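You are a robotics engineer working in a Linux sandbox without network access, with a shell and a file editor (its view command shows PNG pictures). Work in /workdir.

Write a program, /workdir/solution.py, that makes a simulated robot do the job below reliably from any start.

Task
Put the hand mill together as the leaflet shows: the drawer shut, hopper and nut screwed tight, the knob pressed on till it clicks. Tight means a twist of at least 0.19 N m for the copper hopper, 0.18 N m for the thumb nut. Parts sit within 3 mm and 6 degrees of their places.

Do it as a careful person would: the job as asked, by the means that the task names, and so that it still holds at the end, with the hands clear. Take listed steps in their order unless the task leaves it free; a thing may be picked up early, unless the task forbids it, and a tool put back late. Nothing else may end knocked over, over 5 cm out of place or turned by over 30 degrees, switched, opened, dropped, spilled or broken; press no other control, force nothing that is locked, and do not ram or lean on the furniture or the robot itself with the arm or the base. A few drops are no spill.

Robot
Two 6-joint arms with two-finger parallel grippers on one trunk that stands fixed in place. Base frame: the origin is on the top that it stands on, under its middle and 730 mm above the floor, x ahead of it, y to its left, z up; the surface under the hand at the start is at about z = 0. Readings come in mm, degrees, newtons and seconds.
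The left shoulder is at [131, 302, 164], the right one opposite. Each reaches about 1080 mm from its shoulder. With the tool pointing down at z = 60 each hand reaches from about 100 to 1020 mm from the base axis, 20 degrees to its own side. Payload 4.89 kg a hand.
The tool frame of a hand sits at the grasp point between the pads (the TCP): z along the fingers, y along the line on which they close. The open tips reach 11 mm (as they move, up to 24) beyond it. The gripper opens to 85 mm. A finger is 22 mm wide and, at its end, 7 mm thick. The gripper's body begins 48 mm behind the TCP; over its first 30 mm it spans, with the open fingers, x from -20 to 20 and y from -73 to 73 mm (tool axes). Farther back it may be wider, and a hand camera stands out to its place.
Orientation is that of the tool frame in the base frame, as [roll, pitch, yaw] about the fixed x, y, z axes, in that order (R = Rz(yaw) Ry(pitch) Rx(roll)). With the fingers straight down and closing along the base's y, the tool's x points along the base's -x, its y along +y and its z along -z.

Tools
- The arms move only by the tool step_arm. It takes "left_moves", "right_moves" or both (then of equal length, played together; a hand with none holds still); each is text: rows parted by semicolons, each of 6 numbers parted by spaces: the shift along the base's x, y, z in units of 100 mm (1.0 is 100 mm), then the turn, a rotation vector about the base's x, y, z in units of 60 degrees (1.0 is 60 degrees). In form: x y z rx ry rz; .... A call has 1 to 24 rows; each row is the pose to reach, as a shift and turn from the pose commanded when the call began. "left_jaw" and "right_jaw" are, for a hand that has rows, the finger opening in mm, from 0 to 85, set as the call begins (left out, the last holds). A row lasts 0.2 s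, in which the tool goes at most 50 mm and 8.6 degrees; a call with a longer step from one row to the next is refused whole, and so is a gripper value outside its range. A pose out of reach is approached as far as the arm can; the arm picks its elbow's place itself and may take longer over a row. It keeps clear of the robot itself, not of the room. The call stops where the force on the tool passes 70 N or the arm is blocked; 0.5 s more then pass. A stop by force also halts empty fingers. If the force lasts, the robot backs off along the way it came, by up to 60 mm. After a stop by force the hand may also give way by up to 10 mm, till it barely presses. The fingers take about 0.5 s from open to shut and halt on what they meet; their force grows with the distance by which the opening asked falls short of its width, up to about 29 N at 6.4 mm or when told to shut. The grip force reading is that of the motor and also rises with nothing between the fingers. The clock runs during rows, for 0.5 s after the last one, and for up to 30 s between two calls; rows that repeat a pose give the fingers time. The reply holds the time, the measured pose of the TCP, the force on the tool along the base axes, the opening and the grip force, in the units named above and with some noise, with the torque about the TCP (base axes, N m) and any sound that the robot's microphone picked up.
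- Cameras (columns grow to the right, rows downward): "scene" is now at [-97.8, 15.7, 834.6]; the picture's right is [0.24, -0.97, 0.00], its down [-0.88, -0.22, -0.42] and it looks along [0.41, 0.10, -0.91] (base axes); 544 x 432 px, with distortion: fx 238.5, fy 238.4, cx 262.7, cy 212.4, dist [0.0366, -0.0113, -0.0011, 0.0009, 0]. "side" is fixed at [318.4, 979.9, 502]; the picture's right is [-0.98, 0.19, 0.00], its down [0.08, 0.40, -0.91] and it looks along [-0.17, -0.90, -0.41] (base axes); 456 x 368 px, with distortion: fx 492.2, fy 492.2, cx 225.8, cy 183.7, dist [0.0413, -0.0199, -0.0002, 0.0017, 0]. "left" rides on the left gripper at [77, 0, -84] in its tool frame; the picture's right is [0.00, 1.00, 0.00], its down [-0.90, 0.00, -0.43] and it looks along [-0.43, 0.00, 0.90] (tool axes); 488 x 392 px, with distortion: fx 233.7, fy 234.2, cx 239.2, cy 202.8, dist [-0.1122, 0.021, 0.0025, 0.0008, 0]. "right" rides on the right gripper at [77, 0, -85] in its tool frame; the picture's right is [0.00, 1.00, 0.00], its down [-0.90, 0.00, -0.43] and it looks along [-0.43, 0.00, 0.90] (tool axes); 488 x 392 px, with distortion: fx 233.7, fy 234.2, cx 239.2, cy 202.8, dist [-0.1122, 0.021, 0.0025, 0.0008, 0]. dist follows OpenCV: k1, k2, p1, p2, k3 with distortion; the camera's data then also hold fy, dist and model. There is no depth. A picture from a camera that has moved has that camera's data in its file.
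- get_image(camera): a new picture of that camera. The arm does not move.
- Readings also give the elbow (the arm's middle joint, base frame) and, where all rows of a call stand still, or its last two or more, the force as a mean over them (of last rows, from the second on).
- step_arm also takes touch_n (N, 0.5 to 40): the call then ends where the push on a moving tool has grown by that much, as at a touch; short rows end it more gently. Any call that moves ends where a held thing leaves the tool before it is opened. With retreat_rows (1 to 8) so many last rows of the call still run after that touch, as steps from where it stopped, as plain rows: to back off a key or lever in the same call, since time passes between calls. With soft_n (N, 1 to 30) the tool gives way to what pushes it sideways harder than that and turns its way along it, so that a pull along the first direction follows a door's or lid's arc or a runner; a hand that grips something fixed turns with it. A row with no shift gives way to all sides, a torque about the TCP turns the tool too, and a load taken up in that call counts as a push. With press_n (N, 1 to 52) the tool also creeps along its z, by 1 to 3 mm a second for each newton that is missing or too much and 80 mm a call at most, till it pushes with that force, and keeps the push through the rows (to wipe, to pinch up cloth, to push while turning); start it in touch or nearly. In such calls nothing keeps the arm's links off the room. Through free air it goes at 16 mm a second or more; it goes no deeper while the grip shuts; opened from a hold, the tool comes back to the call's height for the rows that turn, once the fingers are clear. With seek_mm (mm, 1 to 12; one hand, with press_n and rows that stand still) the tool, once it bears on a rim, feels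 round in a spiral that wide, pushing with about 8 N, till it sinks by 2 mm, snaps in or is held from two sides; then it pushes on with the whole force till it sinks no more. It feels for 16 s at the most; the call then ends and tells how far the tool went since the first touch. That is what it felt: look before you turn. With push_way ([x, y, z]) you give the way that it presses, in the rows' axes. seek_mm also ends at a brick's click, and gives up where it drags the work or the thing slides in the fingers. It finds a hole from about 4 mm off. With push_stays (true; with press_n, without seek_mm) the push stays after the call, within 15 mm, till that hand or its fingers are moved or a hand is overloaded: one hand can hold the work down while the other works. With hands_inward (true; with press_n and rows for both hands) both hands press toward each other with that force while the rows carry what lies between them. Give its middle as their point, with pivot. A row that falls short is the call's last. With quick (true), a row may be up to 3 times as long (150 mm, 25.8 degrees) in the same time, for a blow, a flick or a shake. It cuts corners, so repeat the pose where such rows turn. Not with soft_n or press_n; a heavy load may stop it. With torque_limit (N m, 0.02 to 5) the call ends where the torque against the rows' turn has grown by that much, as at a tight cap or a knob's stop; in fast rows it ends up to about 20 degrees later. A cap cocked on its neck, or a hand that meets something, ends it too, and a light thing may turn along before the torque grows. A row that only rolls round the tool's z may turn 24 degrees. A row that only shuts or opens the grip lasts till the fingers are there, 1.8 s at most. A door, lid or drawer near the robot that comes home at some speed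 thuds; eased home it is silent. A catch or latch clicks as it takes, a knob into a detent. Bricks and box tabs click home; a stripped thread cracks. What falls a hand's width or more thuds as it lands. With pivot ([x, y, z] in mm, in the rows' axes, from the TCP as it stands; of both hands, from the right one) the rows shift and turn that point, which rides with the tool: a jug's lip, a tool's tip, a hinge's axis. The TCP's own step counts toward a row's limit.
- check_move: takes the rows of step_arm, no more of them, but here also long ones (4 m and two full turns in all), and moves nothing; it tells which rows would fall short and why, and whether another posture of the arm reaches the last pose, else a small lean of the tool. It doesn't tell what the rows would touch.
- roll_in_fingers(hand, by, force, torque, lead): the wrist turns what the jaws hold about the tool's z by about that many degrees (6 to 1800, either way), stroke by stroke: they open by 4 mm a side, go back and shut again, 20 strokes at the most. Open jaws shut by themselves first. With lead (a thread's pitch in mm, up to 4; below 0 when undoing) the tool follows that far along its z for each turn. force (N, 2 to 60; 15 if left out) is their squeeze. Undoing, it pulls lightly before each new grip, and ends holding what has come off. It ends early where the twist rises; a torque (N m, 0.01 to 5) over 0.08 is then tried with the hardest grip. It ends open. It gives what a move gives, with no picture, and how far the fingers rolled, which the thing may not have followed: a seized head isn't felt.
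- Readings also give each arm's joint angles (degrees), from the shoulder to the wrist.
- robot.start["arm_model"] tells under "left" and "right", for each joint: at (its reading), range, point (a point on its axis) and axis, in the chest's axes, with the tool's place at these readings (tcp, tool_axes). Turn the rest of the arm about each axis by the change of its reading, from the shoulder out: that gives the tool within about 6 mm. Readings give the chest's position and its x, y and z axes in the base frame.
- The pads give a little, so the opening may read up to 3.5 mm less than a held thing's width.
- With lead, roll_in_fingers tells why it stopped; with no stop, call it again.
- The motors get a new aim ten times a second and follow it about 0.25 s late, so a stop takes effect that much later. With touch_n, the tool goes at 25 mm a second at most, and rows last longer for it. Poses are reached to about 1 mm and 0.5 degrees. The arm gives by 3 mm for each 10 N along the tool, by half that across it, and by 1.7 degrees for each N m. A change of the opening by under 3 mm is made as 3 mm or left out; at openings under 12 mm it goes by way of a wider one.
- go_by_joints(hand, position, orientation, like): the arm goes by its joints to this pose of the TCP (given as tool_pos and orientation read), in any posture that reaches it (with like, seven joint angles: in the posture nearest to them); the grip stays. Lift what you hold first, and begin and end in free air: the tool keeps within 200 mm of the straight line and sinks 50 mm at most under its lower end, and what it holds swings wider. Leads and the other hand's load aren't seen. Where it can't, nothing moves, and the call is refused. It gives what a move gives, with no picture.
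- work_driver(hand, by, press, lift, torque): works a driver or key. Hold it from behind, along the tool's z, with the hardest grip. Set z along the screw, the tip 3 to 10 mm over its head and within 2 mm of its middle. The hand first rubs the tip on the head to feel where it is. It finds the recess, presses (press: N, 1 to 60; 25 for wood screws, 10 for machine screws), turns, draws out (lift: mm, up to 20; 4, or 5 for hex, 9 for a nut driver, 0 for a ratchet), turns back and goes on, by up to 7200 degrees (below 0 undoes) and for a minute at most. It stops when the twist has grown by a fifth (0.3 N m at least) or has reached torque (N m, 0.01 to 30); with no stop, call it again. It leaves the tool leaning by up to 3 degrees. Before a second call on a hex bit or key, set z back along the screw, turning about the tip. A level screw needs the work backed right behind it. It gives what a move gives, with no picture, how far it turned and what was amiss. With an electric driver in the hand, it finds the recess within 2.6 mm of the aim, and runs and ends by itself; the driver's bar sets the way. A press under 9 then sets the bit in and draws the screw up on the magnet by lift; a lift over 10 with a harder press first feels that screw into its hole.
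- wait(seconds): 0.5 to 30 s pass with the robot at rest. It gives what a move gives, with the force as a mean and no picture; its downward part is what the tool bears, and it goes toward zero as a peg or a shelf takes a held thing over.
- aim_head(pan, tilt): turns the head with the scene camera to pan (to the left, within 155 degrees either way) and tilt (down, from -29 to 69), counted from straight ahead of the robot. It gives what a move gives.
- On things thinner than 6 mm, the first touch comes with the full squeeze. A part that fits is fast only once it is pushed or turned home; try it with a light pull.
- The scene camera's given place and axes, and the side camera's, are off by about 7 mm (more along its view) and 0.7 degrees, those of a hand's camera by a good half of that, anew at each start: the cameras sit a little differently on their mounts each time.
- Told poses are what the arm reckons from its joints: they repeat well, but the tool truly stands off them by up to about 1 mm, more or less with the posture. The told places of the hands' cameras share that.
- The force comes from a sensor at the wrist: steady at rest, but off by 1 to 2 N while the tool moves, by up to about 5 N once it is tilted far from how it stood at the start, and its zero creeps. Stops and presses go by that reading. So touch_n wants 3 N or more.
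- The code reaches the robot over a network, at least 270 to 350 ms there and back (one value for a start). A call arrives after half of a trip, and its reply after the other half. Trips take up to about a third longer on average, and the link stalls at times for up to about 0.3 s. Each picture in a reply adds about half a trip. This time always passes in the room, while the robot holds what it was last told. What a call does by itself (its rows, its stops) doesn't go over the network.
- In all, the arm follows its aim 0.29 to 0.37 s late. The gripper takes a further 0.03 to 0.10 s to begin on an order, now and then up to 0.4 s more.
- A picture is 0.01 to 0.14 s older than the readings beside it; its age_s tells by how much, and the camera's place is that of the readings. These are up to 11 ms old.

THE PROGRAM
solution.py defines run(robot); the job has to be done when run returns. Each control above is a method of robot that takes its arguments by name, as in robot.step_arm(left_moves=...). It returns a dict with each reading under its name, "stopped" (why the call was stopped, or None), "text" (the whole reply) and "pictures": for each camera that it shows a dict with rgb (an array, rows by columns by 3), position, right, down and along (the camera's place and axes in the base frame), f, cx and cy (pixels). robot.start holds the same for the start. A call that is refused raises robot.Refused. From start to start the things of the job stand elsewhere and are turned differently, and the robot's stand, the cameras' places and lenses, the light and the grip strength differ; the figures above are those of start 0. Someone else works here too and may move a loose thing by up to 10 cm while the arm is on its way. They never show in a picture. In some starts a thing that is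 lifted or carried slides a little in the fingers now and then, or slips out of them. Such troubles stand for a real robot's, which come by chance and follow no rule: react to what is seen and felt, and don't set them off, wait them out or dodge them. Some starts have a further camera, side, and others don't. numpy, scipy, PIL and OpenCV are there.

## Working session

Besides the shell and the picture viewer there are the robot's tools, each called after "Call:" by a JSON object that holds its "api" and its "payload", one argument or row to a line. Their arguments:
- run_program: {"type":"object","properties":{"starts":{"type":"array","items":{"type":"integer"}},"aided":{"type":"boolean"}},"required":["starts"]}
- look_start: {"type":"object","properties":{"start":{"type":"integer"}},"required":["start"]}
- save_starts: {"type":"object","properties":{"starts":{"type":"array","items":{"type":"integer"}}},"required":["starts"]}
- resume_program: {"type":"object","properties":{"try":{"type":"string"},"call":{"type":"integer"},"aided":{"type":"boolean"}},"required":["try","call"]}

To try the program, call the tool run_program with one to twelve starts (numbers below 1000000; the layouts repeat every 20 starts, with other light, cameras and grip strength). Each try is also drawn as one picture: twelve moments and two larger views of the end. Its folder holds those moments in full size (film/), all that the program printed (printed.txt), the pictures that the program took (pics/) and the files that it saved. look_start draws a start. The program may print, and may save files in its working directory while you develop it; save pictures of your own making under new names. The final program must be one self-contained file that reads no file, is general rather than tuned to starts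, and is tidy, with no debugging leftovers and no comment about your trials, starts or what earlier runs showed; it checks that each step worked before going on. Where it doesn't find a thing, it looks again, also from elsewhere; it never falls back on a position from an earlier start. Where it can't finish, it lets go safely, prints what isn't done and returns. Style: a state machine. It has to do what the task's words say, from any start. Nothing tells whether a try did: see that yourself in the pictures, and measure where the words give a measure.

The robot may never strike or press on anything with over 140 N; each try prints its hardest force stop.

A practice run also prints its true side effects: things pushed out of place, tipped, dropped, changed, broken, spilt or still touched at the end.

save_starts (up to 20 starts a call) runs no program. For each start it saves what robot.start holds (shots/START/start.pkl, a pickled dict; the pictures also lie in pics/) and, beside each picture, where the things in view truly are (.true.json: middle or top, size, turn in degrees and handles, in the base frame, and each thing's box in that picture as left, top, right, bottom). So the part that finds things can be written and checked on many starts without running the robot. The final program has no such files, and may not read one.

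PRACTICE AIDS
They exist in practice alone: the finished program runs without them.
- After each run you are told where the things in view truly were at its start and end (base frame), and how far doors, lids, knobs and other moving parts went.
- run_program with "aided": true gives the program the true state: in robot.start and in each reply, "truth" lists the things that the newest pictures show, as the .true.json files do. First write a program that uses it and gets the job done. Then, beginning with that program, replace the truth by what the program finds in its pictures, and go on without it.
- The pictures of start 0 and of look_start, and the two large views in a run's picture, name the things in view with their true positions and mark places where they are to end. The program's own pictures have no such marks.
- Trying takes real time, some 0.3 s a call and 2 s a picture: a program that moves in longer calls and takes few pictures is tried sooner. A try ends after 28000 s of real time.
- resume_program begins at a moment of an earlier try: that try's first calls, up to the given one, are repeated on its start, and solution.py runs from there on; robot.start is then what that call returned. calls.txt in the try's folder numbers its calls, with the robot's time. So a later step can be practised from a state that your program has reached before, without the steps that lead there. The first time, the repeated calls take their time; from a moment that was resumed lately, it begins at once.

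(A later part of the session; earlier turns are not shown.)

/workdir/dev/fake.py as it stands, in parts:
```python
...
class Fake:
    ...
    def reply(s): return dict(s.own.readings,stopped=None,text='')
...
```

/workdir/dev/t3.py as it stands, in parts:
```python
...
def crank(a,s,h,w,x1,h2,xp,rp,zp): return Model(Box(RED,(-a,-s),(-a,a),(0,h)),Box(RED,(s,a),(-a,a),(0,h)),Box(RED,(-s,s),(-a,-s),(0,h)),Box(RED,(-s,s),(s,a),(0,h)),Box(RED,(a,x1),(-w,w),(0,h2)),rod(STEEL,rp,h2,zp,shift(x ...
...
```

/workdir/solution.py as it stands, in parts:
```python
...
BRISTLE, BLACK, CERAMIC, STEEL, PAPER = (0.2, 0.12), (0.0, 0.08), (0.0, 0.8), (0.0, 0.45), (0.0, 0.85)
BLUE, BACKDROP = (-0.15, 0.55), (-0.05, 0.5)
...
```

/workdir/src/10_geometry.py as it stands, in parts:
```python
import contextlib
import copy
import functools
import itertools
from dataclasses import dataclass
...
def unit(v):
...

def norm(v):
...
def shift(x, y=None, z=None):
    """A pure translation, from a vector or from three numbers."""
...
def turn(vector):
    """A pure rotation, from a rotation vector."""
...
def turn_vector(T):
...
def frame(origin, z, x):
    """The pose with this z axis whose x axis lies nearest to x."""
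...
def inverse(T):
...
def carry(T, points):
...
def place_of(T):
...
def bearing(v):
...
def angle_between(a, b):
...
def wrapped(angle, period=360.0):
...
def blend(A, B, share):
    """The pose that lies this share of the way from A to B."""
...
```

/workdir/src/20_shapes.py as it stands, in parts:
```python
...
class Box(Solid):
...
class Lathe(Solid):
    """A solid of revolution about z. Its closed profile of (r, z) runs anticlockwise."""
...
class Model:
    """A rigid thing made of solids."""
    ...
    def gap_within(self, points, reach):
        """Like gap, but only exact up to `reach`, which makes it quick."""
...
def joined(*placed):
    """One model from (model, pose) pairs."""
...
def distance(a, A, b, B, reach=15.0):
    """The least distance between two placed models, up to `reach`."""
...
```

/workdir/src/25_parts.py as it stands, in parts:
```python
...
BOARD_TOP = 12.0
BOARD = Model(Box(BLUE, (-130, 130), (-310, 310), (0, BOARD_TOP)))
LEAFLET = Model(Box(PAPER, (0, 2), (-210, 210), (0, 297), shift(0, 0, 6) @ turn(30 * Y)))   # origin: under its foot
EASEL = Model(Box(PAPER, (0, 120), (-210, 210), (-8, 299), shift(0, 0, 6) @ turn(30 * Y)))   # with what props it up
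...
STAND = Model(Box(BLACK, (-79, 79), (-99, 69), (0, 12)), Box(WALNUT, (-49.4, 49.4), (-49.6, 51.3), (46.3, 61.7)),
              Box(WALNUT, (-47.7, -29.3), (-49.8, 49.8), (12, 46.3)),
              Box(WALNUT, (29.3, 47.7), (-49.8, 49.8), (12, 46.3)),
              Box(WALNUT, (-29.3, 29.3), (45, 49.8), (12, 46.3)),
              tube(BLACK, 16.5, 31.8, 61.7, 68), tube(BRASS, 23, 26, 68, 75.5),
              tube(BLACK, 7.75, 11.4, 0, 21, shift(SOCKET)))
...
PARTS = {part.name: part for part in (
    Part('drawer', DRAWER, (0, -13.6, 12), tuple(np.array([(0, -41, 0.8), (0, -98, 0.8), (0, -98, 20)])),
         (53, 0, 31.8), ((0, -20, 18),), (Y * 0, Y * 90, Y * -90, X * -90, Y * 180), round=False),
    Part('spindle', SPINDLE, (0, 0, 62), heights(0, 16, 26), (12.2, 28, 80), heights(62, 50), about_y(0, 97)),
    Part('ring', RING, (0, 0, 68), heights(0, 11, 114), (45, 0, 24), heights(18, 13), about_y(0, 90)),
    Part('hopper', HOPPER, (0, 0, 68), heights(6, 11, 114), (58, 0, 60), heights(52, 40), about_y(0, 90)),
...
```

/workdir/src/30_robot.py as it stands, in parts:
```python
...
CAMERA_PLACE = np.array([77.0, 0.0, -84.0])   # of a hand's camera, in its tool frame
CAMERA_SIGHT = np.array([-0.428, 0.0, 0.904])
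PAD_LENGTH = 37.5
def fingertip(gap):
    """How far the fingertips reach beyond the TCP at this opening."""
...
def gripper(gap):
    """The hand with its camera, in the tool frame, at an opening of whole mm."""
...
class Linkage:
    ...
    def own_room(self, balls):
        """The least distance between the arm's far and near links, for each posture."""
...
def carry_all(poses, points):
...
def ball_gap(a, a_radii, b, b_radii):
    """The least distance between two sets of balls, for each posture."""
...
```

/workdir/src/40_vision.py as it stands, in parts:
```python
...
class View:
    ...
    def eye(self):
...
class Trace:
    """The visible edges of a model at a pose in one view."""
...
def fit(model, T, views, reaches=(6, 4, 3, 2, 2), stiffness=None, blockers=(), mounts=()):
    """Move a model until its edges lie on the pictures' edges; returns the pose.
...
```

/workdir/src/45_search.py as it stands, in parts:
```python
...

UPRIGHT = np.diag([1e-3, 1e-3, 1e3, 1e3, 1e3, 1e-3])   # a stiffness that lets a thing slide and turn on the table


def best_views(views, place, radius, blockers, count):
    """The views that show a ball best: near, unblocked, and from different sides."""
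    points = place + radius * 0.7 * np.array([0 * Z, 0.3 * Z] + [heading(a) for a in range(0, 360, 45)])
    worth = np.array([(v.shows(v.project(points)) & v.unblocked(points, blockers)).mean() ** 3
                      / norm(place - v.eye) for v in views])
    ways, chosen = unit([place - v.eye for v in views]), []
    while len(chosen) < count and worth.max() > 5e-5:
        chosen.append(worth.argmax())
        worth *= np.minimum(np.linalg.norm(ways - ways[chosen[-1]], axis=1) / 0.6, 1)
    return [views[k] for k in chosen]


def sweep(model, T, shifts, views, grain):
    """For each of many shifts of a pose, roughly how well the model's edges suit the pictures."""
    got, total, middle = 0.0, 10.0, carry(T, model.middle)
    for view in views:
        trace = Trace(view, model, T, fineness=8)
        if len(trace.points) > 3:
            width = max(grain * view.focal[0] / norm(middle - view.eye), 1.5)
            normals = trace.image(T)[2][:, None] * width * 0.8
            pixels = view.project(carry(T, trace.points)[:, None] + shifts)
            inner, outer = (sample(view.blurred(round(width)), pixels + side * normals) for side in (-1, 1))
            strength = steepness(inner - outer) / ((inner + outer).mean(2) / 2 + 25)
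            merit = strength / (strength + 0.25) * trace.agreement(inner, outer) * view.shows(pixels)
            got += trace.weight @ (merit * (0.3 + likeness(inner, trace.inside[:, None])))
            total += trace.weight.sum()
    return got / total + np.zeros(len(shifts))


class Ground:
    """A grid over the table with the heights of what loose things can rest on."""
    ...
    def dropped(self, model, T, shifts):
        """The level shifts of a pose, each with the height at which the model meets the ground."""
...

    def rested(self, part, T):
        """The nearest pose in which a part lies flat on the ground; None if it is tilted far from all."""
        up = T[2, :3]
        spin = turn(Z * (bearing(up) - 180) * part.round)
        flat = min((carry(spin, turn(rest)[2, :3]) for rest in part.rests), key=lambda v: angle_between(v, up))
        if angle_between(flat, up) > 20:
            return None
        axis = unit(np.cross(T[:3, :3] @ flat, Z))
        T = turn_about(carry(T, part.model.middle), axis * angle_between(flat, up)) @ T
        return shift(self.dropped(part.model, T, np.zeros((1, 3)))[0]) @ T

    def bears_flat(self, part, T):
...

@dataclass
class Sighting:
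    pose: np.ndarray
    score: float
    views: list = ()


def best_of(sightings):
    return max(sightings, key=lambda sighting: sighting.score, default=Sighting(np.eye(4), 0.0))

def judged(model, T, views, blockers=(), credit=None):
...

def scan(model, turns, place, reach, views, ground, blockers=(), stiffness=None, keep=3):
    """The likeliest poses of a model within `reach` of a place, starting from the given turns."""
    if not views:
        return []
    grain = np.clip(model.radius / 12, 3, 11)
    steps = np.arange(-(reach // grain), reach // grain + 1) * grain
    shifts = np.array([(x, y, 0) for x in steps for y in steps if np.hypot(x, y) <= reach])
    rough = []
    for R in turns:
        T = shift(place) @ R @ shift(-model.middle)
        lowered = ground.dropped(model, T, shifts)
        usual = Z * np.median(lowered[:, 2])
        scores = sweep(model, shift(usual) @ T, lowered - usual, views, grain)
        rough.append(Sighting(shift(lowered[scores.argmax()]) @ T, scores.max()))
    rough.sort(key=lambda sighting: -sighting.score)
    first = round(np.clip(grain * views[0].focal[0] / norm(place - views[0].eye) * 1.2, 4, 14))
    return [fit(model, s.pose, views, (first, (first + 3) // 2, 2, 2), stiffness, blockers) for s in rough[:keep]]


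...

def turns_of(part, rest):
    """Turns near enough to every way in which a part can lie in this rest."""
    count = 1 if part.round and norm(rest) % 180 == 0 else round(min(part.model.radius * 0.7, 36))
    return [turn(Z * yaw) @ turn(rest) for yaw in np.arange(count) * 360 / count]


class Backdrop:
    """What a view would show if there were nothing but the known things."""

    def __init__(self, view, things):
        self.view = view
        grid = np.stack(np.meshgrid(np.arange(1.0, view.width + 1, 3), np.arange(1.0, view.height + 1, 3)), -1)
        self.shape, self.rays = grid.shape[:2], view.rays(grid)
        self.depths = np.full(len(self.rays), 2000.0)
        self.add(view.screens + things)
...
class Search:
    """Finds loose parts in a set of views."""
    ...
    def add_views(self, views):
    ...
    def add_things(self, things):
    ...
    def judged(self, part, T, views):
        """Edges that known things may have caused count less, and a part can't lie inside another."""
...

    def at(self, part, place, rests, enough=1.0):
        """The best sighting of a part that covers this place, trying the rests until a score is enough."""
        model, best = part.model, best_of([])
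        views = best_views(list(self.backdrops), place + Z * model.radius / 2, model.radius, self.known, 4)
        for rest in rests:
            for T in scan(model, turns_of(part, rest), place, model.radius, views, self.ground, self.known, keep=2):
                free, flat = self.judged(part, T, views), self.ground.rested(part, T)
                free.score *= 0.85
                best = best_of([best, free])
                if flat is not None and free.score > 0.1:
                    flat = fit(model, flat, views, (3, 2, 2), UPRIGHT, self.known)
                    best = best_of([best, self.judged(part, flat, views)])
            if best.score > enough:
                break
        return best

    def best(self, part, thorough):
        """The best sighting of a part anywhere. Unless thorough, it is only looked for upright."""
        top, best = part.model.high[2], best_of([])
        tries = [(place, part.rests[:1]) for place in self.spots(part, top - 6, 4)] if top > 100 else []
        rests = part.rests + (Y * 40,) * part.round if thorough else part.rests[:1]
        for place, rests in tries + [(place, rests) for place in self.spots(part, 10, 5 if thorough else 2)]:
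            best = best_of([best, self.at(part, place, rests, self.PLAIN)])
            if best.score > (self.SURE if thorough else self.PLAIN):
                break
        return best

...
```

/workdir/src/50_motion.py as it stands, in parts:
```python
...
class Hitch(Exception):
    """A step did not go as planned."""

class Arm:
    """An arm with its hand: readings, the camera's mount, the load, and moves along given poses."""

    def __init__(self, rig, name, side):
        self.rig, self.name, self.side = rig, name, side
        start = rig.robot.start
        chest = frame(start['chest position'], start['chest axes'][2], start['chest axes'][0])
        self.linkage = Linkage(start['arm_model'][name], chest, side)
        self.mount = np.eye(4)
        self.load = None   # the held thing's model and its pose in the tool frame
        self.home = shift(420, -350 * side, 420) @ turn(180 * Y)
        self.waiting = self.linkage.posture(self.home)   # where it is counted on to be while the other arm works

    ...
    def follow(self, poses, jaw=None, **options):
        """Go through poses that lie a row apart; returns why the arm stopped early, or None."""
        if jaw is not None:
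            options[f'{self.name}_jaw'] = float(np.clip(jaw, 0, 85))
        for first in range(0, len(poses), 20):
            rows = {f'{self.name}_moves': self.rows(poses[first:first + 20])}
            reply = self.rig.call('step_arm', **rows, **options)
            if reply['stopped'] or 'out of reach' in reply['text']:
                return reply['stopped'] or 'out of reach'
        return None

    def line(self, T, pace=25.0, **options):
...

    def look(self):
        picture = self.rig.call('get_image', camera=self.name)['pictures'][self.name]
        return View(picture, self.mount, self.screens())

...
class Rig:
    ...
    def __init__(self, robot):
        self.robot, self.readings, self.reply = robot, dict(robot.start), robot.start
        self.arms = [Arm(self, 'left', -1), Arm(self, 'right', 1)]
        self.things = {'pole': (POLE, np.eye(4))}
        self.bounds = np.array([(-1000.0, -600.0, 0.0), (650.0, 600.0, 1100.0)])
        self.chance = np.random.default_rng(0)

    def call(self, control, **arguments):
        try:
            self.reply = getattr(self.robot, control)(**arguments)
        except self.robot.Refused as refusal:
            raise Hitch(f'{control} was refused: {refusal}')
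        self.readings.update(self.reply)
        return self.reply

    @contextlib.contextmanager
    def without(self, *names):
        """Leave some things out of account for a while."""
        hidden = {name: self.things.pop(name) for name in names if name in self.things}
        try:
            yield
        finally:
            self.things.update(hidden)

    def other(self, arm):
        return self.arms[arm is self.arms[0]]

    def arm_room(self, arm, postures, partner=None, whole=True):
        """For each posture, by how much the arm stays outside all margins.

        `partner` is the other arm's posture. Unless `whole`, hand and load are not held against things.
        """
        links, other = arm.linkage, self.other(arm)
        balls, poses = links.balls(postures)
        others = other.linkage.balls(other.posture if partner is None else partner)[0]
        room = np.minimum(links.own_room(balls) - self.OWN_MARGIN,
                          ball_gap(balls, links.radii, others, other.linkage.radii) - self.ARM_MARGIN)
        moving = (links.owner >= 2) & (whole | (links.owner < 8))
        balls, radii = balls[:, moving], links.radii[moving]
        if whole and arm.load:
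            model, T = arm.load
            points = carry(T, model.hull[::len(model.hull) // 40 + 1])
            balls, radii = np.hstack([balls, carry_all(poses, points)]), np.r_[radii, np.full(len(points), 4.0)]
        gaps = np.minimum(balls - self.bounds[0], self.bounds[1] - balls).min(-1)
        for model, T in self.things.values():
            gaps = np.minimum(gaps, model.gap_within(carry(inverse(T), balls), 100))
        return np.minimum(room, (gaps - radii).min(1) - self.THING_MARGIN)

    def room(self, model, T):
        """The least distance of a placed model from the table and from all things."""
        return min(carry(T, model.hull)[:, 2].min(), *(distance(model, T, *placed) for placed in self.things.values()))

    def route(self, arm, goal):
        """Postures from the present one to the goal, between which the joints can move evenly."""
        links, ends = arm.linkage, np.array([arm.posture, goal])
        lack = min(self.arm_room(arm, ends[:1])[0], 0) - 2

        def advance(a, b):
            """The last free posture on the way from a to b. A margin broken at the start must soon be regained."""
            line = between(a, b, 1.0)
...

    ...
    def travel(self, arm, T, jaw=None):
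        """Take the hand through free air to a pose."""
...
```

```bash
cd /workdir; python3 - <<'EOF'
s=open('src/10_geometry.py').read()
s=s.replace("import copy\n","import copy\nimport enum\n")
s+='''

def apart(A, B, point=np.zeros(3)):
    """How far two poses of a thing differ: at one of its points, and in angle."""
    return norm(carry(A, point) - carry(B, point)), norm(turn_vector(A @ inverse(B)))
'''
open('src/10_geometry.py','w').write(s)

s=open('src/45_search.py').read()
s=s.replace("def sweep(model, T, shifts, views, grain):","def sweep(model, T, shifts, views, blockers):")
s=s.replace("Trace(view, model, T, fineness=8)","Trace(view, model, T, blockers, fineness=8)")
s=s.replace("width = max(grain * view.focal[0]","width = max(grain_of(model) * view.focal[0]")
s=s.replace("def sweep(",'''def grain_of(model):
    """The step in which places are tried for a model."""
    return np.clip(model.radius / 12, 3, 11)


def sweep(''')
a=s.index("def scan("); b=s.index("def turns_of")
s=s[:a]+'''def scan(model, choices, views, blockers=(), stiffness=None, keep=2):
    """The likeliest poses of a model, fitted to the views. Each choice is a pose with shifts to try."""
    if not views:
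        return []
    rough = []
    for T, shifts in choices:
        scores = sweep(model, T, shifts, views, blockers)
        rough.append(Sighting(shift(shifts[scores.argmax()]) @ T, scores.max()))
    rough.sort(key=lambda sighting: -sighting.score)
    pixel = norm(carry(rough[0].pose, model.middle) - views[0].eye) / views[0].focal[0]
    first = round(np.clip(1.2 * grain_of(model) / pixel, 4, 14))
    return [fit(model, s.pose, views, (first, (first + 3) // 2, 2, 2), stiffness, blockers) for s in rough[:keep]]


def scan_upright(model, yaws, place, reach, views, ground, blockers=()):
    """The best sighting of a big thing that stands on the ground."""
    choices = [ground.spread(model, turn(Z * yaw), place, reach) for yaw in yaws]
    return best_of(judged(model, T, views, blockers) for T in scan(model, choices, views, (), UPRIGHT, keep=3))


'''+s[b:]
s=s.replace('''    def rested(self''','''    def spread(self, model, R, place, reach):
        """A pose with the turn R, and the shifts of it that lay the model on the ground all round a place."""
        grain, T = grain_of(model), shift(place) @ R @ shift(-model.middle)
        steps = np.arange(-(reach // grain), reach // grain + 1) * grain
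        shifts = self.dropped(model, T, np.array([(x, y, 0) for x in steps for y in steps if np.hypot(x, y) <= reach]))
        usual = Z * np.median(shifts[:, 2])
        return shift(usual) @ T, shifts - usual

    def rested(self''')
s=s.replace('''            for T in scan(model, turns_of(part, rest), place, model.radius, views, self.ground, self.known, keep=2):
''','''            choices = [self.ground.spread(model, R, place, model.radius) for R in turns_of(part, rest)]
            for T in scan(model, choices, views, self.known):
''')
s=s.replace("        rests = part.rests + (Y * 40,) * part.round if thorough else part.rests[:1]\n","        rests = ways_to_lie(part) if thorough else part.rests[:1]\n")
s=s.replace("class Backdrop:",'''def ways_to_lie(part):
    """Its rests, and for a round part also aslant against something."""
    return part.rests + (Y * 40,) * part.round


class Backdrop:''')
s=s.replace('''UPRIGHT = np.diag([1e-3, 1e-3, 1e3, 1e3, 1e3, 1e-3])   # a stiffness that lets a thing slide and turn on the table
''','''UPRIGHT = np.diag([1e-3, 1e-3, 1e5, 1e5, 1e5, 1e-3])   # a stiffness that lets a thing slide and turn on the table


def stiffness_in(T, *values):
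    """A stiffness that is given along and about the axes of a pose."""
    axes = np.kron(np.eye(2), T[:3, :3])
    return axes @ np.diag(values) @ axes.T
''')
open('src/45_search.py','w').write(s)

s=open('src/50_motion.py').read()
s=s.replace('''            reply = self.rig.call('step_arm', **rows, **options)
''','''            reply = self.rig.call('step_arm', **rows, **options)
            if self.load and ('left the tool' in reply['text'] or self.gap < self.load.part.band[0] - 6):
                name, self.load = self.load.part.name, None
                raise Hitch(f'the {name} slipped out of the fingers')
''')
s=s.replace('''class Arm:
''','''@dataclass
class Load:
    """A part in a hand, with its pose in the tool frame."""
    part: Part
    hold: np.ndarray


class Arm:
''')
s=s.replace("        self.load = None   # the held thing's model and its pose in the tool frame\n","        self.load = None\n")
s=s.replace('''    def look(self):''','''    def strain(self, T):
        """How awkward a pose is for this arm; None if it is out of reach."""
        posture = self.linkage.posture(T)
        if posture is None:
            return None
        _, _, elbow, _, bend, roll = posture
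        return ((roll / 110) ** 2 + ((bend - 90) / 35) ** 2 + max(elbow - 140, 35 - elbow, 0) / 8
                + max(T[1, 3] * self.side + 50, 0) / 80)

    def look(self):''')
s=s.replace('''        self.chance = np.random.default_rng(0)
''','''        self.chance = np.random.default_rng(0)
        self.heard = []
''')
s=s.replace('''        self.readings.update(self.reply)
''','''        self.readings.update(self.reply)
        self.heard += [line for line in self.reply['text'].splitlines() if line.startswith('heard')]
''')
a=s.index("    @contextlib.contextmanager"); b=s.index("    def route(")
s=s[:a]+'''    @contextlib.contextmanager
    def supposing(self, **changes):
        """Reckon for a while with things placed otherwise; None leaves a thing out."""
        real = self.things
        self.things = {name: placed for name, placed in {**real, **changes}.items() if placed}
        try:
            yield
        finally:
            self.things = real

    def other(self, arm):
        return self.arms[arm is self.arms[0]]

    def nearer_first(self, place):
        return sorted(self.arms, key=lambda arm: place[1] * arm.side)

    def employ(self, arm):
        """Have the other arm wait where it is counted on to be."""
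        other = self.other(arm)
        if abs(other.posture - other.waiting).max() > 5:
            self.travel(other, other.linkage.poses(other.waiting)[0])

    def arm_room(self, arm, postures, partner=None, whole=True, load=None):
        """For each posture, by how much the arm stays outside all margins.

        `partner` is the other arm's posture. Unless `whole`, hand and load are left to closer checks.
        """
        links, other, load = arm.linkage, self.other(arm), load or arm.load
        balls, poses = links.balls(postures)
        others = other.linkage.balls(other.posture if partner is None else partner)[0]
        hand = (links.owner == 8) & (not whole)
        room = np.min([links.own_room(balls) - self.OWN_MARGIN,
                       ball_gap(balls[:, ~hand], links.radii[~hand], others, links.radii) - self.ARM_MARGIN,
                       ball_gap(balls, links.radii, others[:, ~hand], links.radii[~hand]) - self.ARM_MARGIN], axis=0)
        moving = (links.owner >= 2) & ~hand
        balls, radii = balls[:, moving], links.radii[moving]
        if whole and load:
            hull = load.part.model.hull
            points = carry(load.hold, hull[::len(hull) // 40 + 1])
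            balls, radii = np.hstack([balls, carry_all(poses, points)]), np.r_[radii, np.full(len(points), 4.0)]
        gaps = np.minimum(balls - self.bounds[0], self.bounds[1] - balls).min(-1)
        for model, T in self.things.values():
            gaps = np.minimum(gaps, model.gap_within(carry(inverse(T), balls), 100))
        return np.minimum(room, (gaps - radii).min(1) - self.THING_MARGIN)

'''+s[b:]
open('src/50_motion.py','w').write(s)
EOF
cat > src/55_bench.py <<'EOF'
# ======================================================================================
# The bench: what is known of the table and the mill, and the looks that keep it true.
# ======================================================================================

def pointing(place, yaw=0.0, lean=0.0):
    """A tool pose with the fingers down, turned by `yaw`, then leant so that the camera's side rises."""
    return shift(place) @ turn(Z * yaw) @ turn(Y * (180 + lean))


def viewpoint(target, yaw, lean, away):
    """The tool pose at which the camera sees a target from this far, well clear of the fingers."""
    T = pointing((0, 0, 0), yaw, lean)
    return shift(target - carry(T, CAMERA_PLACE + away * carry(turn(Y * 14), CAMERA_SIGHT))) @ T


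def block(xs, ys, zs, at=None):
    """A space that the arms keep out of while it is not known what stands there."""
    return Model(Box(BACKDROP, xs, ys, zs, at))


class Bench:
    # For the left arm; the right one mirrors them. Sweeps: x and y from the board's middle, yaw, lean.
    SWEEPS = ((50, 330, 0, 0), (-60, 330, 90, 0), (-190, 100, -30, 10), (-100, 290, -150, 5))
    ROUND_VIEWS = ((-150, 0), (-80, -30), (0, -25), (80, 0), (-60, 30))
    FIRM = ('spindle', 'ring', 'hopper', 'lid', 'collar')   # parts that mark the mill's axis once they are in

    def __init__(self, rig):
        self.rig = rig
        self.seated = []      # names of the parts that are in the mill
        self.proof = {}       # per loose part, the views that show it as it lies
        self.studied = set()  # (part, arm) where that arm has seen it from close by
        self.last_seen = {}   # per part, where it was last known to be
        self.ground = None

    # ---- What is known ----

    def pose(self, name):
        return self.rig.things[name][1]

    def middle(self, name):
        return carry(self.pose(name), self.rig.things[name][0].middle)

    def others(self, *names):
        """All known things but the named ones, and the parts in the hands."""
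        held = [(arm.load.part.model, arm.pose @ arm.load.hold) for arm in self.rig.arms if arm.load]
        return held + [placed for name, placed in self.rig.things.items()
                       if name not in names and not name.startswith('unseen')]

    def note(self, part, T, views=(), seated=False):
        self.forget(part)
        self.rig.things[part.name], self.proof[part] = (part.model, T), list(views)
        self.seated += [part.name] * seated

    def forget(self, part):
        if part.name in self.rig.things:
            self.last_seen[part] = self.middle(part.name)
            del self.rig.things[part.name]
        self.seated = [name for name in self.seated if name != part.name]
        self.studied -= {(part, arm) for arm in self.rig.arms}

    def crank_turn(self):
        """Which way the crank points, in the stand's frame."""
        return bearing((inverse(self.pose('stand')) @ self.pose('crank'))[:3, 0])

    def seat(self, part, spin=0.0):
        """Where a part belongs. The knob's seat goes round with the crank."""
        around = self.crank_turn() if part.name == 'knob' else 0.0
        return self.pose('stand') @ turn(Z * around) @ shift(part.seat) @ turn(Z * spin)

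    def entry(self, part, spin=0.0):
        """A part's poses on its way out of the mill."""
        return [shift(self.pose('stand')[:3, :3] @ offset) @ self.seat(part, spin) for offset in part.entry]

    def off_seat(self, part):
        """By how much a part in the mill misses its seat, in mm and in degrees of tilt."""
        T, seat = self.pose(part.name), self.seat(part)
        return norm(place_of(T) - place_of(seat)), angle_between(T[:3, 2], Z)

    def map_ground(self):
        middle = place_of(self.pose('board'))[:2]
        supports = [self.rig.things['board'], self.rig.things['stand']]
        supports += [(LEAFLET, T) for model, T in self.rig.things.values() if model is EASEL]
        self.ground = Ground(middle - (420, 600), middle + (300, 600), supports)

    # ---- Looking ----

    def look_at(self, arm, target, yaw, lean, away):
        """A list with one view of the target, from as near to the wanted side as the arm gets; else empty."""
        self.rig.employ(arm)
        changes = itertools.product((0, 30, 60), (0, -20, 20, -40, 40), (0, -10, 10, 25))
        for farther, turned, leant in sorted(changes, key=lambda c: c[0] / 30 + abs(c[1]) / 20 + abs(c[2]) / 10):
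            T = viewpoint(target, yaw + turned, lean + leant, away + farther)
            posture = arm.linkage.posture(T)
            if posture is not None and self.rig.arm_room(arm, posture)[0] > 0 and self.rig.route(arm, posture):
                self.rig.travel(arm, T)
                return [arm.look()]
        return []

    def look_around(self, target, away, arms=None, sides=((-110, -15), (0, -20), (110, -15))):
        """Views of a target from several sides, by the first arm that gets more than one."""
        views, turned = [], self.rig.chance.uniform(-20, 20)
        for arm in arms or self.rig.nearer_first(target):
            for yaw, lean in sides:
                views += self.look_at(arm, target, yaw + turned, lean, away)
            if len(views) > 1:
                break
        return views

    def look_over(self, arm, scatter=0.0):
        """Views of the arm's half of the table."""
        views, mirror = [], -arm.side
        for x, y, yaw, lean in self.SWEEPS + self.rig.chance.normal(size=(4, 4)) * scatter * (1, 1, 1, 0.2):
            views += self.look_at(arm, carry(self.pose('board'), (x, y * mirror, -BOARD_TOP)), yaw * mirror, lean, 330)
        return views

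    # ---- The first survey ----

    def survey(self):
        """Find board, stand, leaflets and parts, and calibrate both hand cameras on the way."""
        things, views = self.rig.things, []
        things['unseen parts'] = block((215, 900), (-900, 900), (0, 130)), np.eye(4)
        things['unseen back'] = block((480, 900), (-900, 900), (0, 270)), np.eye(4)
        self.find_board_and_stand()
        for arm in self.rig.arms:
            views += self.look_over(arm)
            for yaw, lean in self.ROUND_VIEWS:
                views += self.look_at(arm, self.middle('stand'), -yaw * arm.side, lean, 245)
            self.calibrate(arm, [view for view in views if view.mount is arm.mount])
        things['board'] = BOARD, fit(BOARD, self.pose('board'), views, (8, 5, 3, 2), UPRIGHT, self.others('board'))
        self.find_leaflets(views)
        self.map_ground()
        self.find(list(PARTS.values()), views)
        del things['unseen parts']

    def find_board_and_stand(self):
        rig, views = self.rig, []
        for x, y, z, yaw in ((330, 260, 420, 0), (360, 170, 480, 25), (300, 330, 470, -30)):
            for arm in rig.arms:
                rig.travel(arm, pointing((x, -y * arm.side, z), -yaw * arm.side))
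            views += [arm.look() for arm in rig.arms]
            board = scan_upright(BOARD, range(-12, 13, 3), 300 * X, 260, views, Ground((0, 0), (9, 9), []))
            ground = Ground((-120, -600), (700, 600), [(BOARD, board.pose)])
            stand = scan_upright(STAND, range(0, 360, 10), place_of(board.pose), 130, views, ground)
            if min(board.score, stand.score) > 0.15:
                break
        else:
            raise Hitch('the board with the stand is not to be seen')
        rig.things.update(board=(BOARD, board.pose), stand=(STAND, stand.pose))
        rig.things['unseen back'] = block((0, 150), (-540, 540), (0, 305), shift(160, 0, 0) @ turn(30 * Y)), board.pose
        x, y, _ = place_of(board.pose)
        rig.bounds[:, 1], rig.bounds[1, 0] = (y - 640, y + 690), x + 365

    def calibrate(self, arm, views):
        """Find how the hand's camera sits on its mount, from views of the stand from all sides."""
        stand = self.pose('stand')
        views = [view for view in views if len(Trace(view, STAND, stand).points) > 60]
        stand = fit(STAND, stand, views, (12, 10, 8, 6, 4, 3, 2, 2, 2), UPRIGHT, mounts=[arm.mount])
        if len(views) < 3 or judged(STAND, stand, views).score < 0.35:
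            arm.mount[:] = np.eye(4)
            raise Hitch(f'the {arm.name} camera could not be calibrated')
        self.rig.things['stand'] = STAND, stand

    def find_leaflets(self, views):
        """Once both are found, they take the place of the space kept free for them."""
        ledge, found = Ground((0, 0), (9, 9), [(block((-9, 99), (-9, 99), (0, LEAFLET.low[2])), np.eye(4))]), {}
        for side in (-1, 1):
            place = carry(self.pose('board'), (250, 240 * side, 0))
            chosen = best_views(views, place + (-50, 0, 60), 150, [], 5)
            leaflet = scan_upright(LEAFLET, range(-9, 10, 3), place, 90, chosen, ledge)
            if leaflet.score > 0.2:
                found[f'leaflet {side}'] = EASEL, leaflet.pose
        self.rig.things.update(found)
        if len(found) == 2:
            del self.rig.things['unseen back']

    # ---- Loose parts ----

    def find(self, parts, views=()):
        """Look for parts in the given views, round where they were last, then all over the table, and again."""
        def batches():
            yield views
            for part in [part for part in parts if part in self.last_seen]:
                yield self.look_around(self.last_seen[part] * (1, 1, 0) + 20 * Z, 310)
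            for scatter in (0, 40, 60):
                for arm in self.rig.arms:
                    yield self.look_over(arm, scatter) + self.look_around(self.middle('stand'), 300, [arm])

        search = Search(self.ground, self.others())
        for batch in filter(None, batches()):
            search.add_views(batch)
            for part, sighting in search.find([part for part in parts if part.name not in self.rig.things]).items():
                if sighting.score > search.LIKELY:
                    self.note(part, sighting.pose, sighting.views)
                    if sighting.score <= search.SURE and self.study(part, search=search):
                        search.add_things([self.rig.things[part.name]])
            if all(part.name in self.rig.things for part in parts):
                return
        raise Hitch('not to be seen: ' + ', '.join(part.name for part in parts if part.name not in self.rig.things))

    def study(self, part, arm=None, search=None):
        """Look at a loose part from close by and from several sides; returns whether it is there."""
        place = self.middle(part.name)
        views = self.look_around(place, 195, arm and [arm])
        close = Search(self.ground, self.others(part.name))
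        close.add_views(views)
        refitted = fit(part.model, self.pose(part.name), views, (8, 5, 3, 2, 2), None, close.known)
        sighting = best_of([close.at(part, place, ways_to_lie(part)), close.settled(part, refitted, views)])
        if search:
            search.add_views(views)
        if views and sighting.score < 0.3:
            self.forget(part)
            return False
        if views:
            self.note(part, sighting.pose, views)
        self.studied |= {(part, other) for other in self.rig.arms
                         if other is arm or any(view.mount is other.mount for view in views)}
        return True

    def refit(self, part, view):
        """Correct a part's pose by a new view; returns whether it still lies about where it did."""
        T, blockers = self.pose(part.name), self.others(part.name)
        views = [view] + [old for old in self.proof[part] if old.mount is view.mount]
        stiffness = UPRIGHT if self.ground.bears_flat(part, T) else np.eye(6) * 0.3
        T = fit(part.model, T, views, (8, 5, 3, 2, 2), stiffness, blockers)
        if len(Trace(view, part.model, T, blockers).points) > 15 and judged(part.model, T, [view], blockers).score < 0.2:
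            self.forget(part)
            return False
        self.rig.things[part.name] = part.model, T
        return True

    def refit_load(self, arm, view):
        """Correct the held part's pose in the hand, in which it may have slid."""
        load, arm.load = arm.load, None
        model, T, blockers = load.part.model, arm.pose @ load.hold, self.others()
        arm.load = load
        kept = fit(model, T, [view], (4, 3, 2, 2), stiffness_in(arm.pose, 8, 60, 20, 60, 3, 60), blockers)
        slid = fit(model, T, [view], (16, 12, 8, 5, 3, 2, 2), stiffness_in(arm.pose, 0.05, 60, 0.1, 60, 0.05, 60), blockers)
        kept, slid = (judged(model, T, [view], blockers) for T in (kept, slid))
        load.hold = inverse(arm.pose) @ (slid if slid.score > kept.score + 0.06 else kept).pose

    # ---- The mill ----

    def mill(self):
        """The stand with the parts that mark its axis, as one model, and everything else."""
        names, stand = ['stand'] + [name for name in self.seated if name in self.FIRM], self.pose('stand')
        model = joined(*((self.rig.things[name][0], inverse(stand) @ self.pose(name)) for name in names))
        return model, self.others(*names)

    def move_mill(self, stand):
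        change = stand @ inverse(self.pose('stand'))
        for name in ['stand'] + self.seated:
            self.rig.things[name] = self.rig.things[name][0], change @ self.pose(name)

    def refit_mill(self, arm, views):
        """Correct the mill's pose. If it is not where it was, look for it; returns whether the views held."""
        model, blockers = self.mill()
        found = judged(model, fit(model, self.pose('stand'), views, (7, 4, 3, 2, 2), UPRIGHT, blockers), views, blockers)
        if found.score > 0.25:
            self.move_mill(found.pose)
            return True
        place, yaw = self.middle('stand'), round(bearing(self.pose('stand')[:3, 0]))
        views = self.look_around(place, 360, [arm])
        board = Ground(place[:2] - 300, place[:2] + 300, [self.rig.things['board']])
        found = scan_upright(model, range(yaw - 60, yaw + 61, 10), place, 130, views, board, self.others('stand', *self.seated))
        if found.score < 0.25:
            raise Hitch('the mill is not to be seen')
        self.move_mill(found.pose)
        self.map_ground()
        return False

    def sight_in_mill(self, part, views):
        """Look for a part on its way into its seat. If it is there, note how it sits and return True."""
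        way = self.pose('stand')[:3, :3] @ unit(part.entry[1])
        shifts = np.arange(-2.0, norm(part.entry[1]) + 4, 2)[:, None] * way
        turns = [turn(Z * spin) @ turn(Y * droop) for spin in range(0, 360, 4) for droop in (0, 7)
                 ] if part.name == 'crank' else [np.eye(4)]
        if part.name == 'drawer':
            stiffness = stiffness_in(self.pose('stand'), 3, 0.01, 100, 100, 100, 3)
        else:
            stiffness = np.diag([0.5, 0.5, 0.3, 3, 3, 0.01] if part.name == 'crank' else [30, 30, 0.1, 3, 3, 100])
        seat, blockers = self.seat(part), self.others(part.name)
        poses = scan(part.model, [(seat @ R, shifts) for R in turns], views, blockers, stiffness)
        if part.name in self.seated:
            poses.append(fit(part.model, self.pose(part.name), views, (5, 3, 2, 2), stiffness, blockers))
        found = best_of(judged(part.model, T, views, blockers) for T in poses)
        if found.score > 0.2:
            self.note(part, found.pose, views, seated=True)
        return found.score > 0.2
EOF
python3 - <<'EOF'
s=open('/workdir/src/45_search.py').read()
a=s.index("    def at(self"); b=s.index("    def best(self")
s=s[:a]+'''    def settled(self, part, T, views):
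        """The sighting at a freely fitted pose, or lying flat if that suits the views nearly as well."""
        free, flat = self.judged(part, T, views), self.ground.rested(part, T)
        free.score *= 0.85
        if flat is None or free.score < 0.1:
            return free
        return best_of([free, self.judged(part, fit(part.model, flat, views, (3, 2, 2), UPRIGHT, self.known), views)])

    def at(self, part, place, rests, enough=1.0):
        """The best sighting of a part that covers this place, trying the rests until a score is enough."""
        model, best = part.model, best_of([])
        views = best_views(list(self.backdrops), place + Z * model.radius / 2, model.radius, self.known, 4)
        for rest in rests:
            choices = [self.ground.spread(model, R, place, model.radius) for R in turns_of(part, rest)]
            best = best_of([best] + [self.settled(part, T, views) for T in scan(model, choices, views, self.known)])
            if best.score > enough:
                break
        return best

'''+s[b:]
s=s.replace("    while len(chosen) < count and worth.max() > 5e-5:","    while views and len(chosen) < count and worth.max() > 5e-5:")
s=s.replace("    ways, chosen = unit([place - v.eye for v in views]), []","    ways, chosen = unit(np.reshape([place - v.eye for v in views], (-1, 3))), []")
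open('/workdir/src/45_search.py','w').write(s)
EOF
cat > src/60_grasps.py <<'EOF'
# ======================================================================================
# Planning: how a part can be taken where it lies, and set down where it is wanted.
# ======================================================================================

@dataclass(frozen=True, eq=False)
class Grip:
    """The hand's pose in a part's frame; for a round part, but for a turn about its axis."""
    pose: np.ndarray
    cost: float


@functools.cache
def grips(part):
    """The grips in which the pads cover enough of the part."""
    width, low, high = part.band
    tip, found = fingertip(width), []
    for (rank, hold), yaw, lean, bite in itertools.product(
            enumerate(part.holds), (0,) if part.round else (0, 180), range(-180, 180, 10), (12, 8, 4, 1, -2, -5)):
        pose = pointing(hold, 0 if part.round else yaw + (90 if part.name == 'drawer' else 0), lean) @ shift(0, 0, bite - tip)
        line = carry(inverse(pose), np.linspace((0, hold[1], low), (0, hold[1], high), 41))
        covered = ((abs(line[:, 0]) < 11) & (line[:, 2] < tip) & (line[:, 2] > tip - PAD_LENGTH)).mean()
        share = min(covered * (high - low) / min(high - low, 18), 1)
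        if share > 0.5 and distance(gripper(int(width) + 12), pose, part.model, np.eye(4), reach=3) > 2:
            found.append(Grip(pose, 2 * rank + 15 * (1 - share) + 0.1 * (12 - bite)))
    return found


@dataclass
class Goal:
    """Where a part is to go: its poses where it is let go, at the mouth of its fit, and in free air."""
    path: list
    cost: float = 0.0
    spin: float = None   # its turn in the seat; None for a place on the table


@dataclass
class Taking:
    arm: Arm
    load: Load
    opening: float
    clear: np.ndarray    # the hand's pose in free air before the grip
    lifted: np.ndarray   # and after it
    aside: list = None   # the goals on the table, if the part is not bound for its seat


@dataclass
class Stance:
    """A stroke of an empty hand, and the pose in free air from which it begins."""
    arm: Arm
    stroke: list
    clear: np.ndarray
    choice: object = None


def slant_cost(T, camera_down=0.12):
    """What it costs that a hand is not upright; None if it is too far from that."""
    tilt, roll = angle_between(T[:3, 2], -Z), abs(90 - angle_between(T[:3, 1], Z))
    return None if tilt > 66 or roll > 28 else tilt * (0.12 if T[2, 0] > 0 else camera_down) + 0.3 * roll


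def sampled(poses, step=12.0):
    """A path through these poses in short steps."""
    return [blend(A, B, share) for A, B in zip(poses, poses[1:])
            for share in np.linspace(0, 1, int(max(apart(A, B)) / step) + 2)[:-1]] + [poses[-1]]


def swept_hand(gap):
    """The space that a hand at this opening sweeps as it rolls."""
    hull = gripper(gap).hull
    levels = np.linspace(hull[:, 2].min(), hull[:, 2].max(), 17)
    radii = [np.hypot(*hull[abs(hull[:, 2] - z) < 8, :2].T).max() for z in levels]
    return Model(Lathe(BLACK, [(0, levels[0])] + list(zip(radii, levels)) + [(0, levels[-1])]))


class Planner:
    RELEASE = 14   # by how much the fingers open to let go

    def __init__(self, bench):
        self.bench, self.rig = bench, bench.rig
        self.near = set()   # loose things that the hand has business with
        self.berth = 2.5    # the distance that it keeps from the others

    def reachable(self, arm, T, whole=False, load=None):
        posture = arm.linkage.posture(T)
        return posture is not None and self.rig.arm_room(arm, posture, self.rig.other(arm).waiting, whole, load)[0] >= 0

    def fits(self, model, T, margin, berth=-np.inf, among=None):
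        """Whether a placed model keeps its distance from the table and from all things."""
        near = {'board', 'stand', *self.bench.seated, *self.near}
        for name in self.rig.things if among is None else among:
            least = margin if name in near else max(margin, berth)
            if distance(model, T, *self.rig.things[name], reach=max(least, 0) + 0.1) < least:
                return False
        return carry(T, model.hull)[:, 2].min() >= margin

    def hand_fits(self, arm, T, gap, margin=1.2):
        return self.fits(gripper(round(gap)), T, margin, self.berth) and self.reachable(arm, T)

    def way_out(self, arm, T, gap, load=None, least=50.0, ways=None):
        """A pose in free air that a straight line from T leads to; None if there is none."""
        back, y, start = -T[:3, 2], T[:3, 1], arm.linkage.posture(T)
        for way in () if start is None else ways or (unit(back + 0.5 * (Z - y * y[2])), back, Z):
            for length in np.arange(10.0, 230.0, 12.0):
                pose = shift(way * length) @ T
                if (not self.hand_fits(arm, pose, gap, min(length / 10, 4))
                        or abs(arm.linkage.posture(pose) - start).max() > 60
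                        or load and not self.fits(load.part.model, pose @ load.hold, -2.5)):
                    break
                if length >= least and self.reachable(arm, pose, whole=True, load=load):
                    return pose
        return None

    def stroke_fits(self, arm, stroke, gap):
        postures = [arm.linkage.posture(T) for T in stroke]
        return (all(q is not None for q in postures) and abs(np.diff(postures, axis=0)).max(initial=0) < 40
                and all(self.hand_fits(arm, T, gap) for T in stroke))

    def stance(self, choices, gap, arms=None):
        """The easiest of these (cost, stroke, choice) for an empty hand at this opening; None if none goes."""
        offers = [(cost + max(strains), Stance(arm, stroke, None, choice))
                  for cost, stroke, choice in choices for arm in arms or self.rig.arms
                  for strains in [[arm.strain(T) for T in (stroke[0], stroke[-1])]] if None not in strains]
        for _, stance in sorted(offers, key=lambda offer: offer[0]):
            arm, stroke = stance.arm, stance.stroke
            if self.stroke_fits(arm, stroke, gap) and self.way_out(arm, stroke[-1], gap) is not None:
                stance.clear = self.way_out(arm, stroke[0], gap, least=65)
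                if stance.clear is not None:
                    return stance
        return None

    # ---- Goals ----

    def seat_goals(self, part, favourite=None):
        """A part's ways into its seat. Spins far from a favourite one cost more."""
        if part.name == 'drawer':
            return [Goal(self.bench.entry(part), 0.0, 0.0)]
        first = 0.0 if favourite is None else favourite
        costs = {'crank': lambda off: abs(wrapped(off)) / 3, 'knob': lambda off: abs(wrapped(off, 180)) / 15}
        return [Goal(self.bench.entry(part, first + off), costs.get(part.name, lambda off: 0)(off), first + off)
                for off in range(0, 360, 15)]

    def free_goals(self, part, rests, near):
        """Ways to set a part down in these rests, at roomy places on the board."""
        places = carry(self.bench.pose('board'), [(x, y, BOARD_TOP) for x in range(-80, 81, 20) for y in range(-260, 261, 20)])
        drawer = PARTS['drawer']
        taken = self.bench.others('board', part.name)
        taken += [(drawer.model, T) for T in self.bench.entry(drawer) if 'drawer' not in self.bench.seated]
        room = np.min([model.gap(carry(inverse(T), places + Z * height))
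                       for model, T in taken for height in (10, 40)], axis=0) - part.model.radius
        worth = np.where(room > 12, np.minimum(room, 75) - np.linalg.norm(places - near, axis=1) / 15, -np.inf)
        goals = []
        for rank in range(4):
            if np.isfinite(worth.max()):
                place = places[worth.argmax()]
                worth[np.linalg.norm(places - place, axis=1) < 70] = -np.inf
                for rest, yaw in itertools.product(rests, range(0, 360, 30)):
                    R = turn(Z * yaw) @ turn(rest)
                    T = shift(place - carry(R, part.model.middle) * (1, 1, 0) - Z * carry(R, part.model.hull)[:, 2].min()) @ R
                    goals.append(Goal([shift(0, 0, up) @ T for up in (0, 6, 25)], 2 * rank))
        return goals

    # ---- Moves ----

    def ranked(self, arm, options, camera_down=0.12):
        """Of (cost, hand pose, item) those that the arm reaches, as (full cost, item), cheapest first."""
        found = []
        for cost, T, item in options:
            slant = slant_cost(T, camera_down)
            strain = None if slant is None else arm.strain(T)
            if strain is not None:
                found.append((cost + slant + strain, item))
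        return sorted(found, key=lambda pair: pair[0])

    def taking(self, arm, load, P):
        """How the hand gets round a part that lies at P, and lifts it; None if it can't."""
        part, T = load.part, P @ inverse(load.hold)
        width = part.band[0]
        with self.rig.supposing(**{part.name: None}):
            if not self.hand_fits(arm, T, width):
                return None
        for opening in (width + 22, width + self.RELEASE):
            clear = self.way_out(arm, T, opening, least=70) if self.hand_fits(arm, T, opening) else None
            if clear is not None:
                with self.rig.supposing(**{part.name: None}):
                    lifted = self.way_out(arm, T, width, load, ways=(Z, unit(Z - T[:3, 2]), -T[:3, 2]))
                return None if lifted is None else Taking(arm, load, opening, clear, lifted)
        return None

    def giving(self, arm, load, goal):
        """The pose in free air from which the hand can bring its load to a goal and leave; None if none."""
        part, width = load.part, load.part.band[0]
        stroke = sampled([T @ inverse(load.hold) for T in goal.path])
        with self.rig.supposing(**{part.name: None}):
            loose = [name for name in self.rig.things if name not in ('board', 'stand', *self.bench.seated)]
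            if not (self.stroke_fits(arm, stroke, width)
                    and all(self.fits(part.model, shift(0, 0, 3) @ T @ load.hold, 2.5, among=loose) for T in stroke)):
                return None
            clear = self.way_out(arm, stroke[-1], width, load, least=0, ways=(Z, unit(Z - stroke[-1][:3, 2]), -stroke[-1][:3, 2]))
        with self.rig.supposing(**{part.name: (part.model, goal.path[0])}):
            gap = width + self.RELEASE
            if clear is not None and self.hand_fits(arm, stroke[0], gap) and self.way_out(arm, stroke[0], gap) is not None:
                return clear
        return None

    def placing(self, arm, load, goals, tries=40):
        """The cheapest goal to which the hand can bring its load, with the pose to begin from."""
        self.near = {load.part.name}
        options = [(goal.cost, goal.path[0] @ inverse(load.hold), goal) for goal in goals]
        for _, goal in self.ranked(arm, options, camera_down=0.25)[:tries]:
            clear = self.giving(arm, load, goal)
            if clear is not None:
                return goal, clear
        return None

    def move(self, part, goals):
        """The cheapest way to take a part such that it can be brought to one of the goals; None if none."""
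        P, self.near = self.bench.pose(part.name), {part.name}
        starts = [P @ turn(Z * spin) for spin in range(0, 360 if part.round else 1, 15)]
        offers = []
        for grip in grips(part):
            takes, gives = ([cost for T in poses if (cost := slant_cost(T @ grip.pose, down)) is not None]
                            for poses, down in ((starts, 0.12), ([goal.path[0] for goal in goals[::3]], 0.25)))
            if takes and gives:
                offers += [(grip.cost + min(takes) + min(gives) + max(P[1, 3] * arm.side + 50, 0) / 40, arm, grip)
                           for arm in self.rig.arms]
        offers.sort(key=lambda offer: offer[0])
        try:
            for self.berth, count in ((6.0, 24), (2.5, 120)):
                for _, arm, grip in offers[:count]:
                    load = Load(part, inverse(grip.pose))
                    takings = (self.taking(arm, load, S) for _, S in self.ranked(arm, [(0, S @ grip.pose, S) for S in starts]))
                    taking = next(filter(None, takings), None)
                    if taking and self.placing(arm, load, goals, tries=16):
                        return taking
        finally:
            self.berth = 2.5
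        return None
EOF
```

```text
(no output)
```

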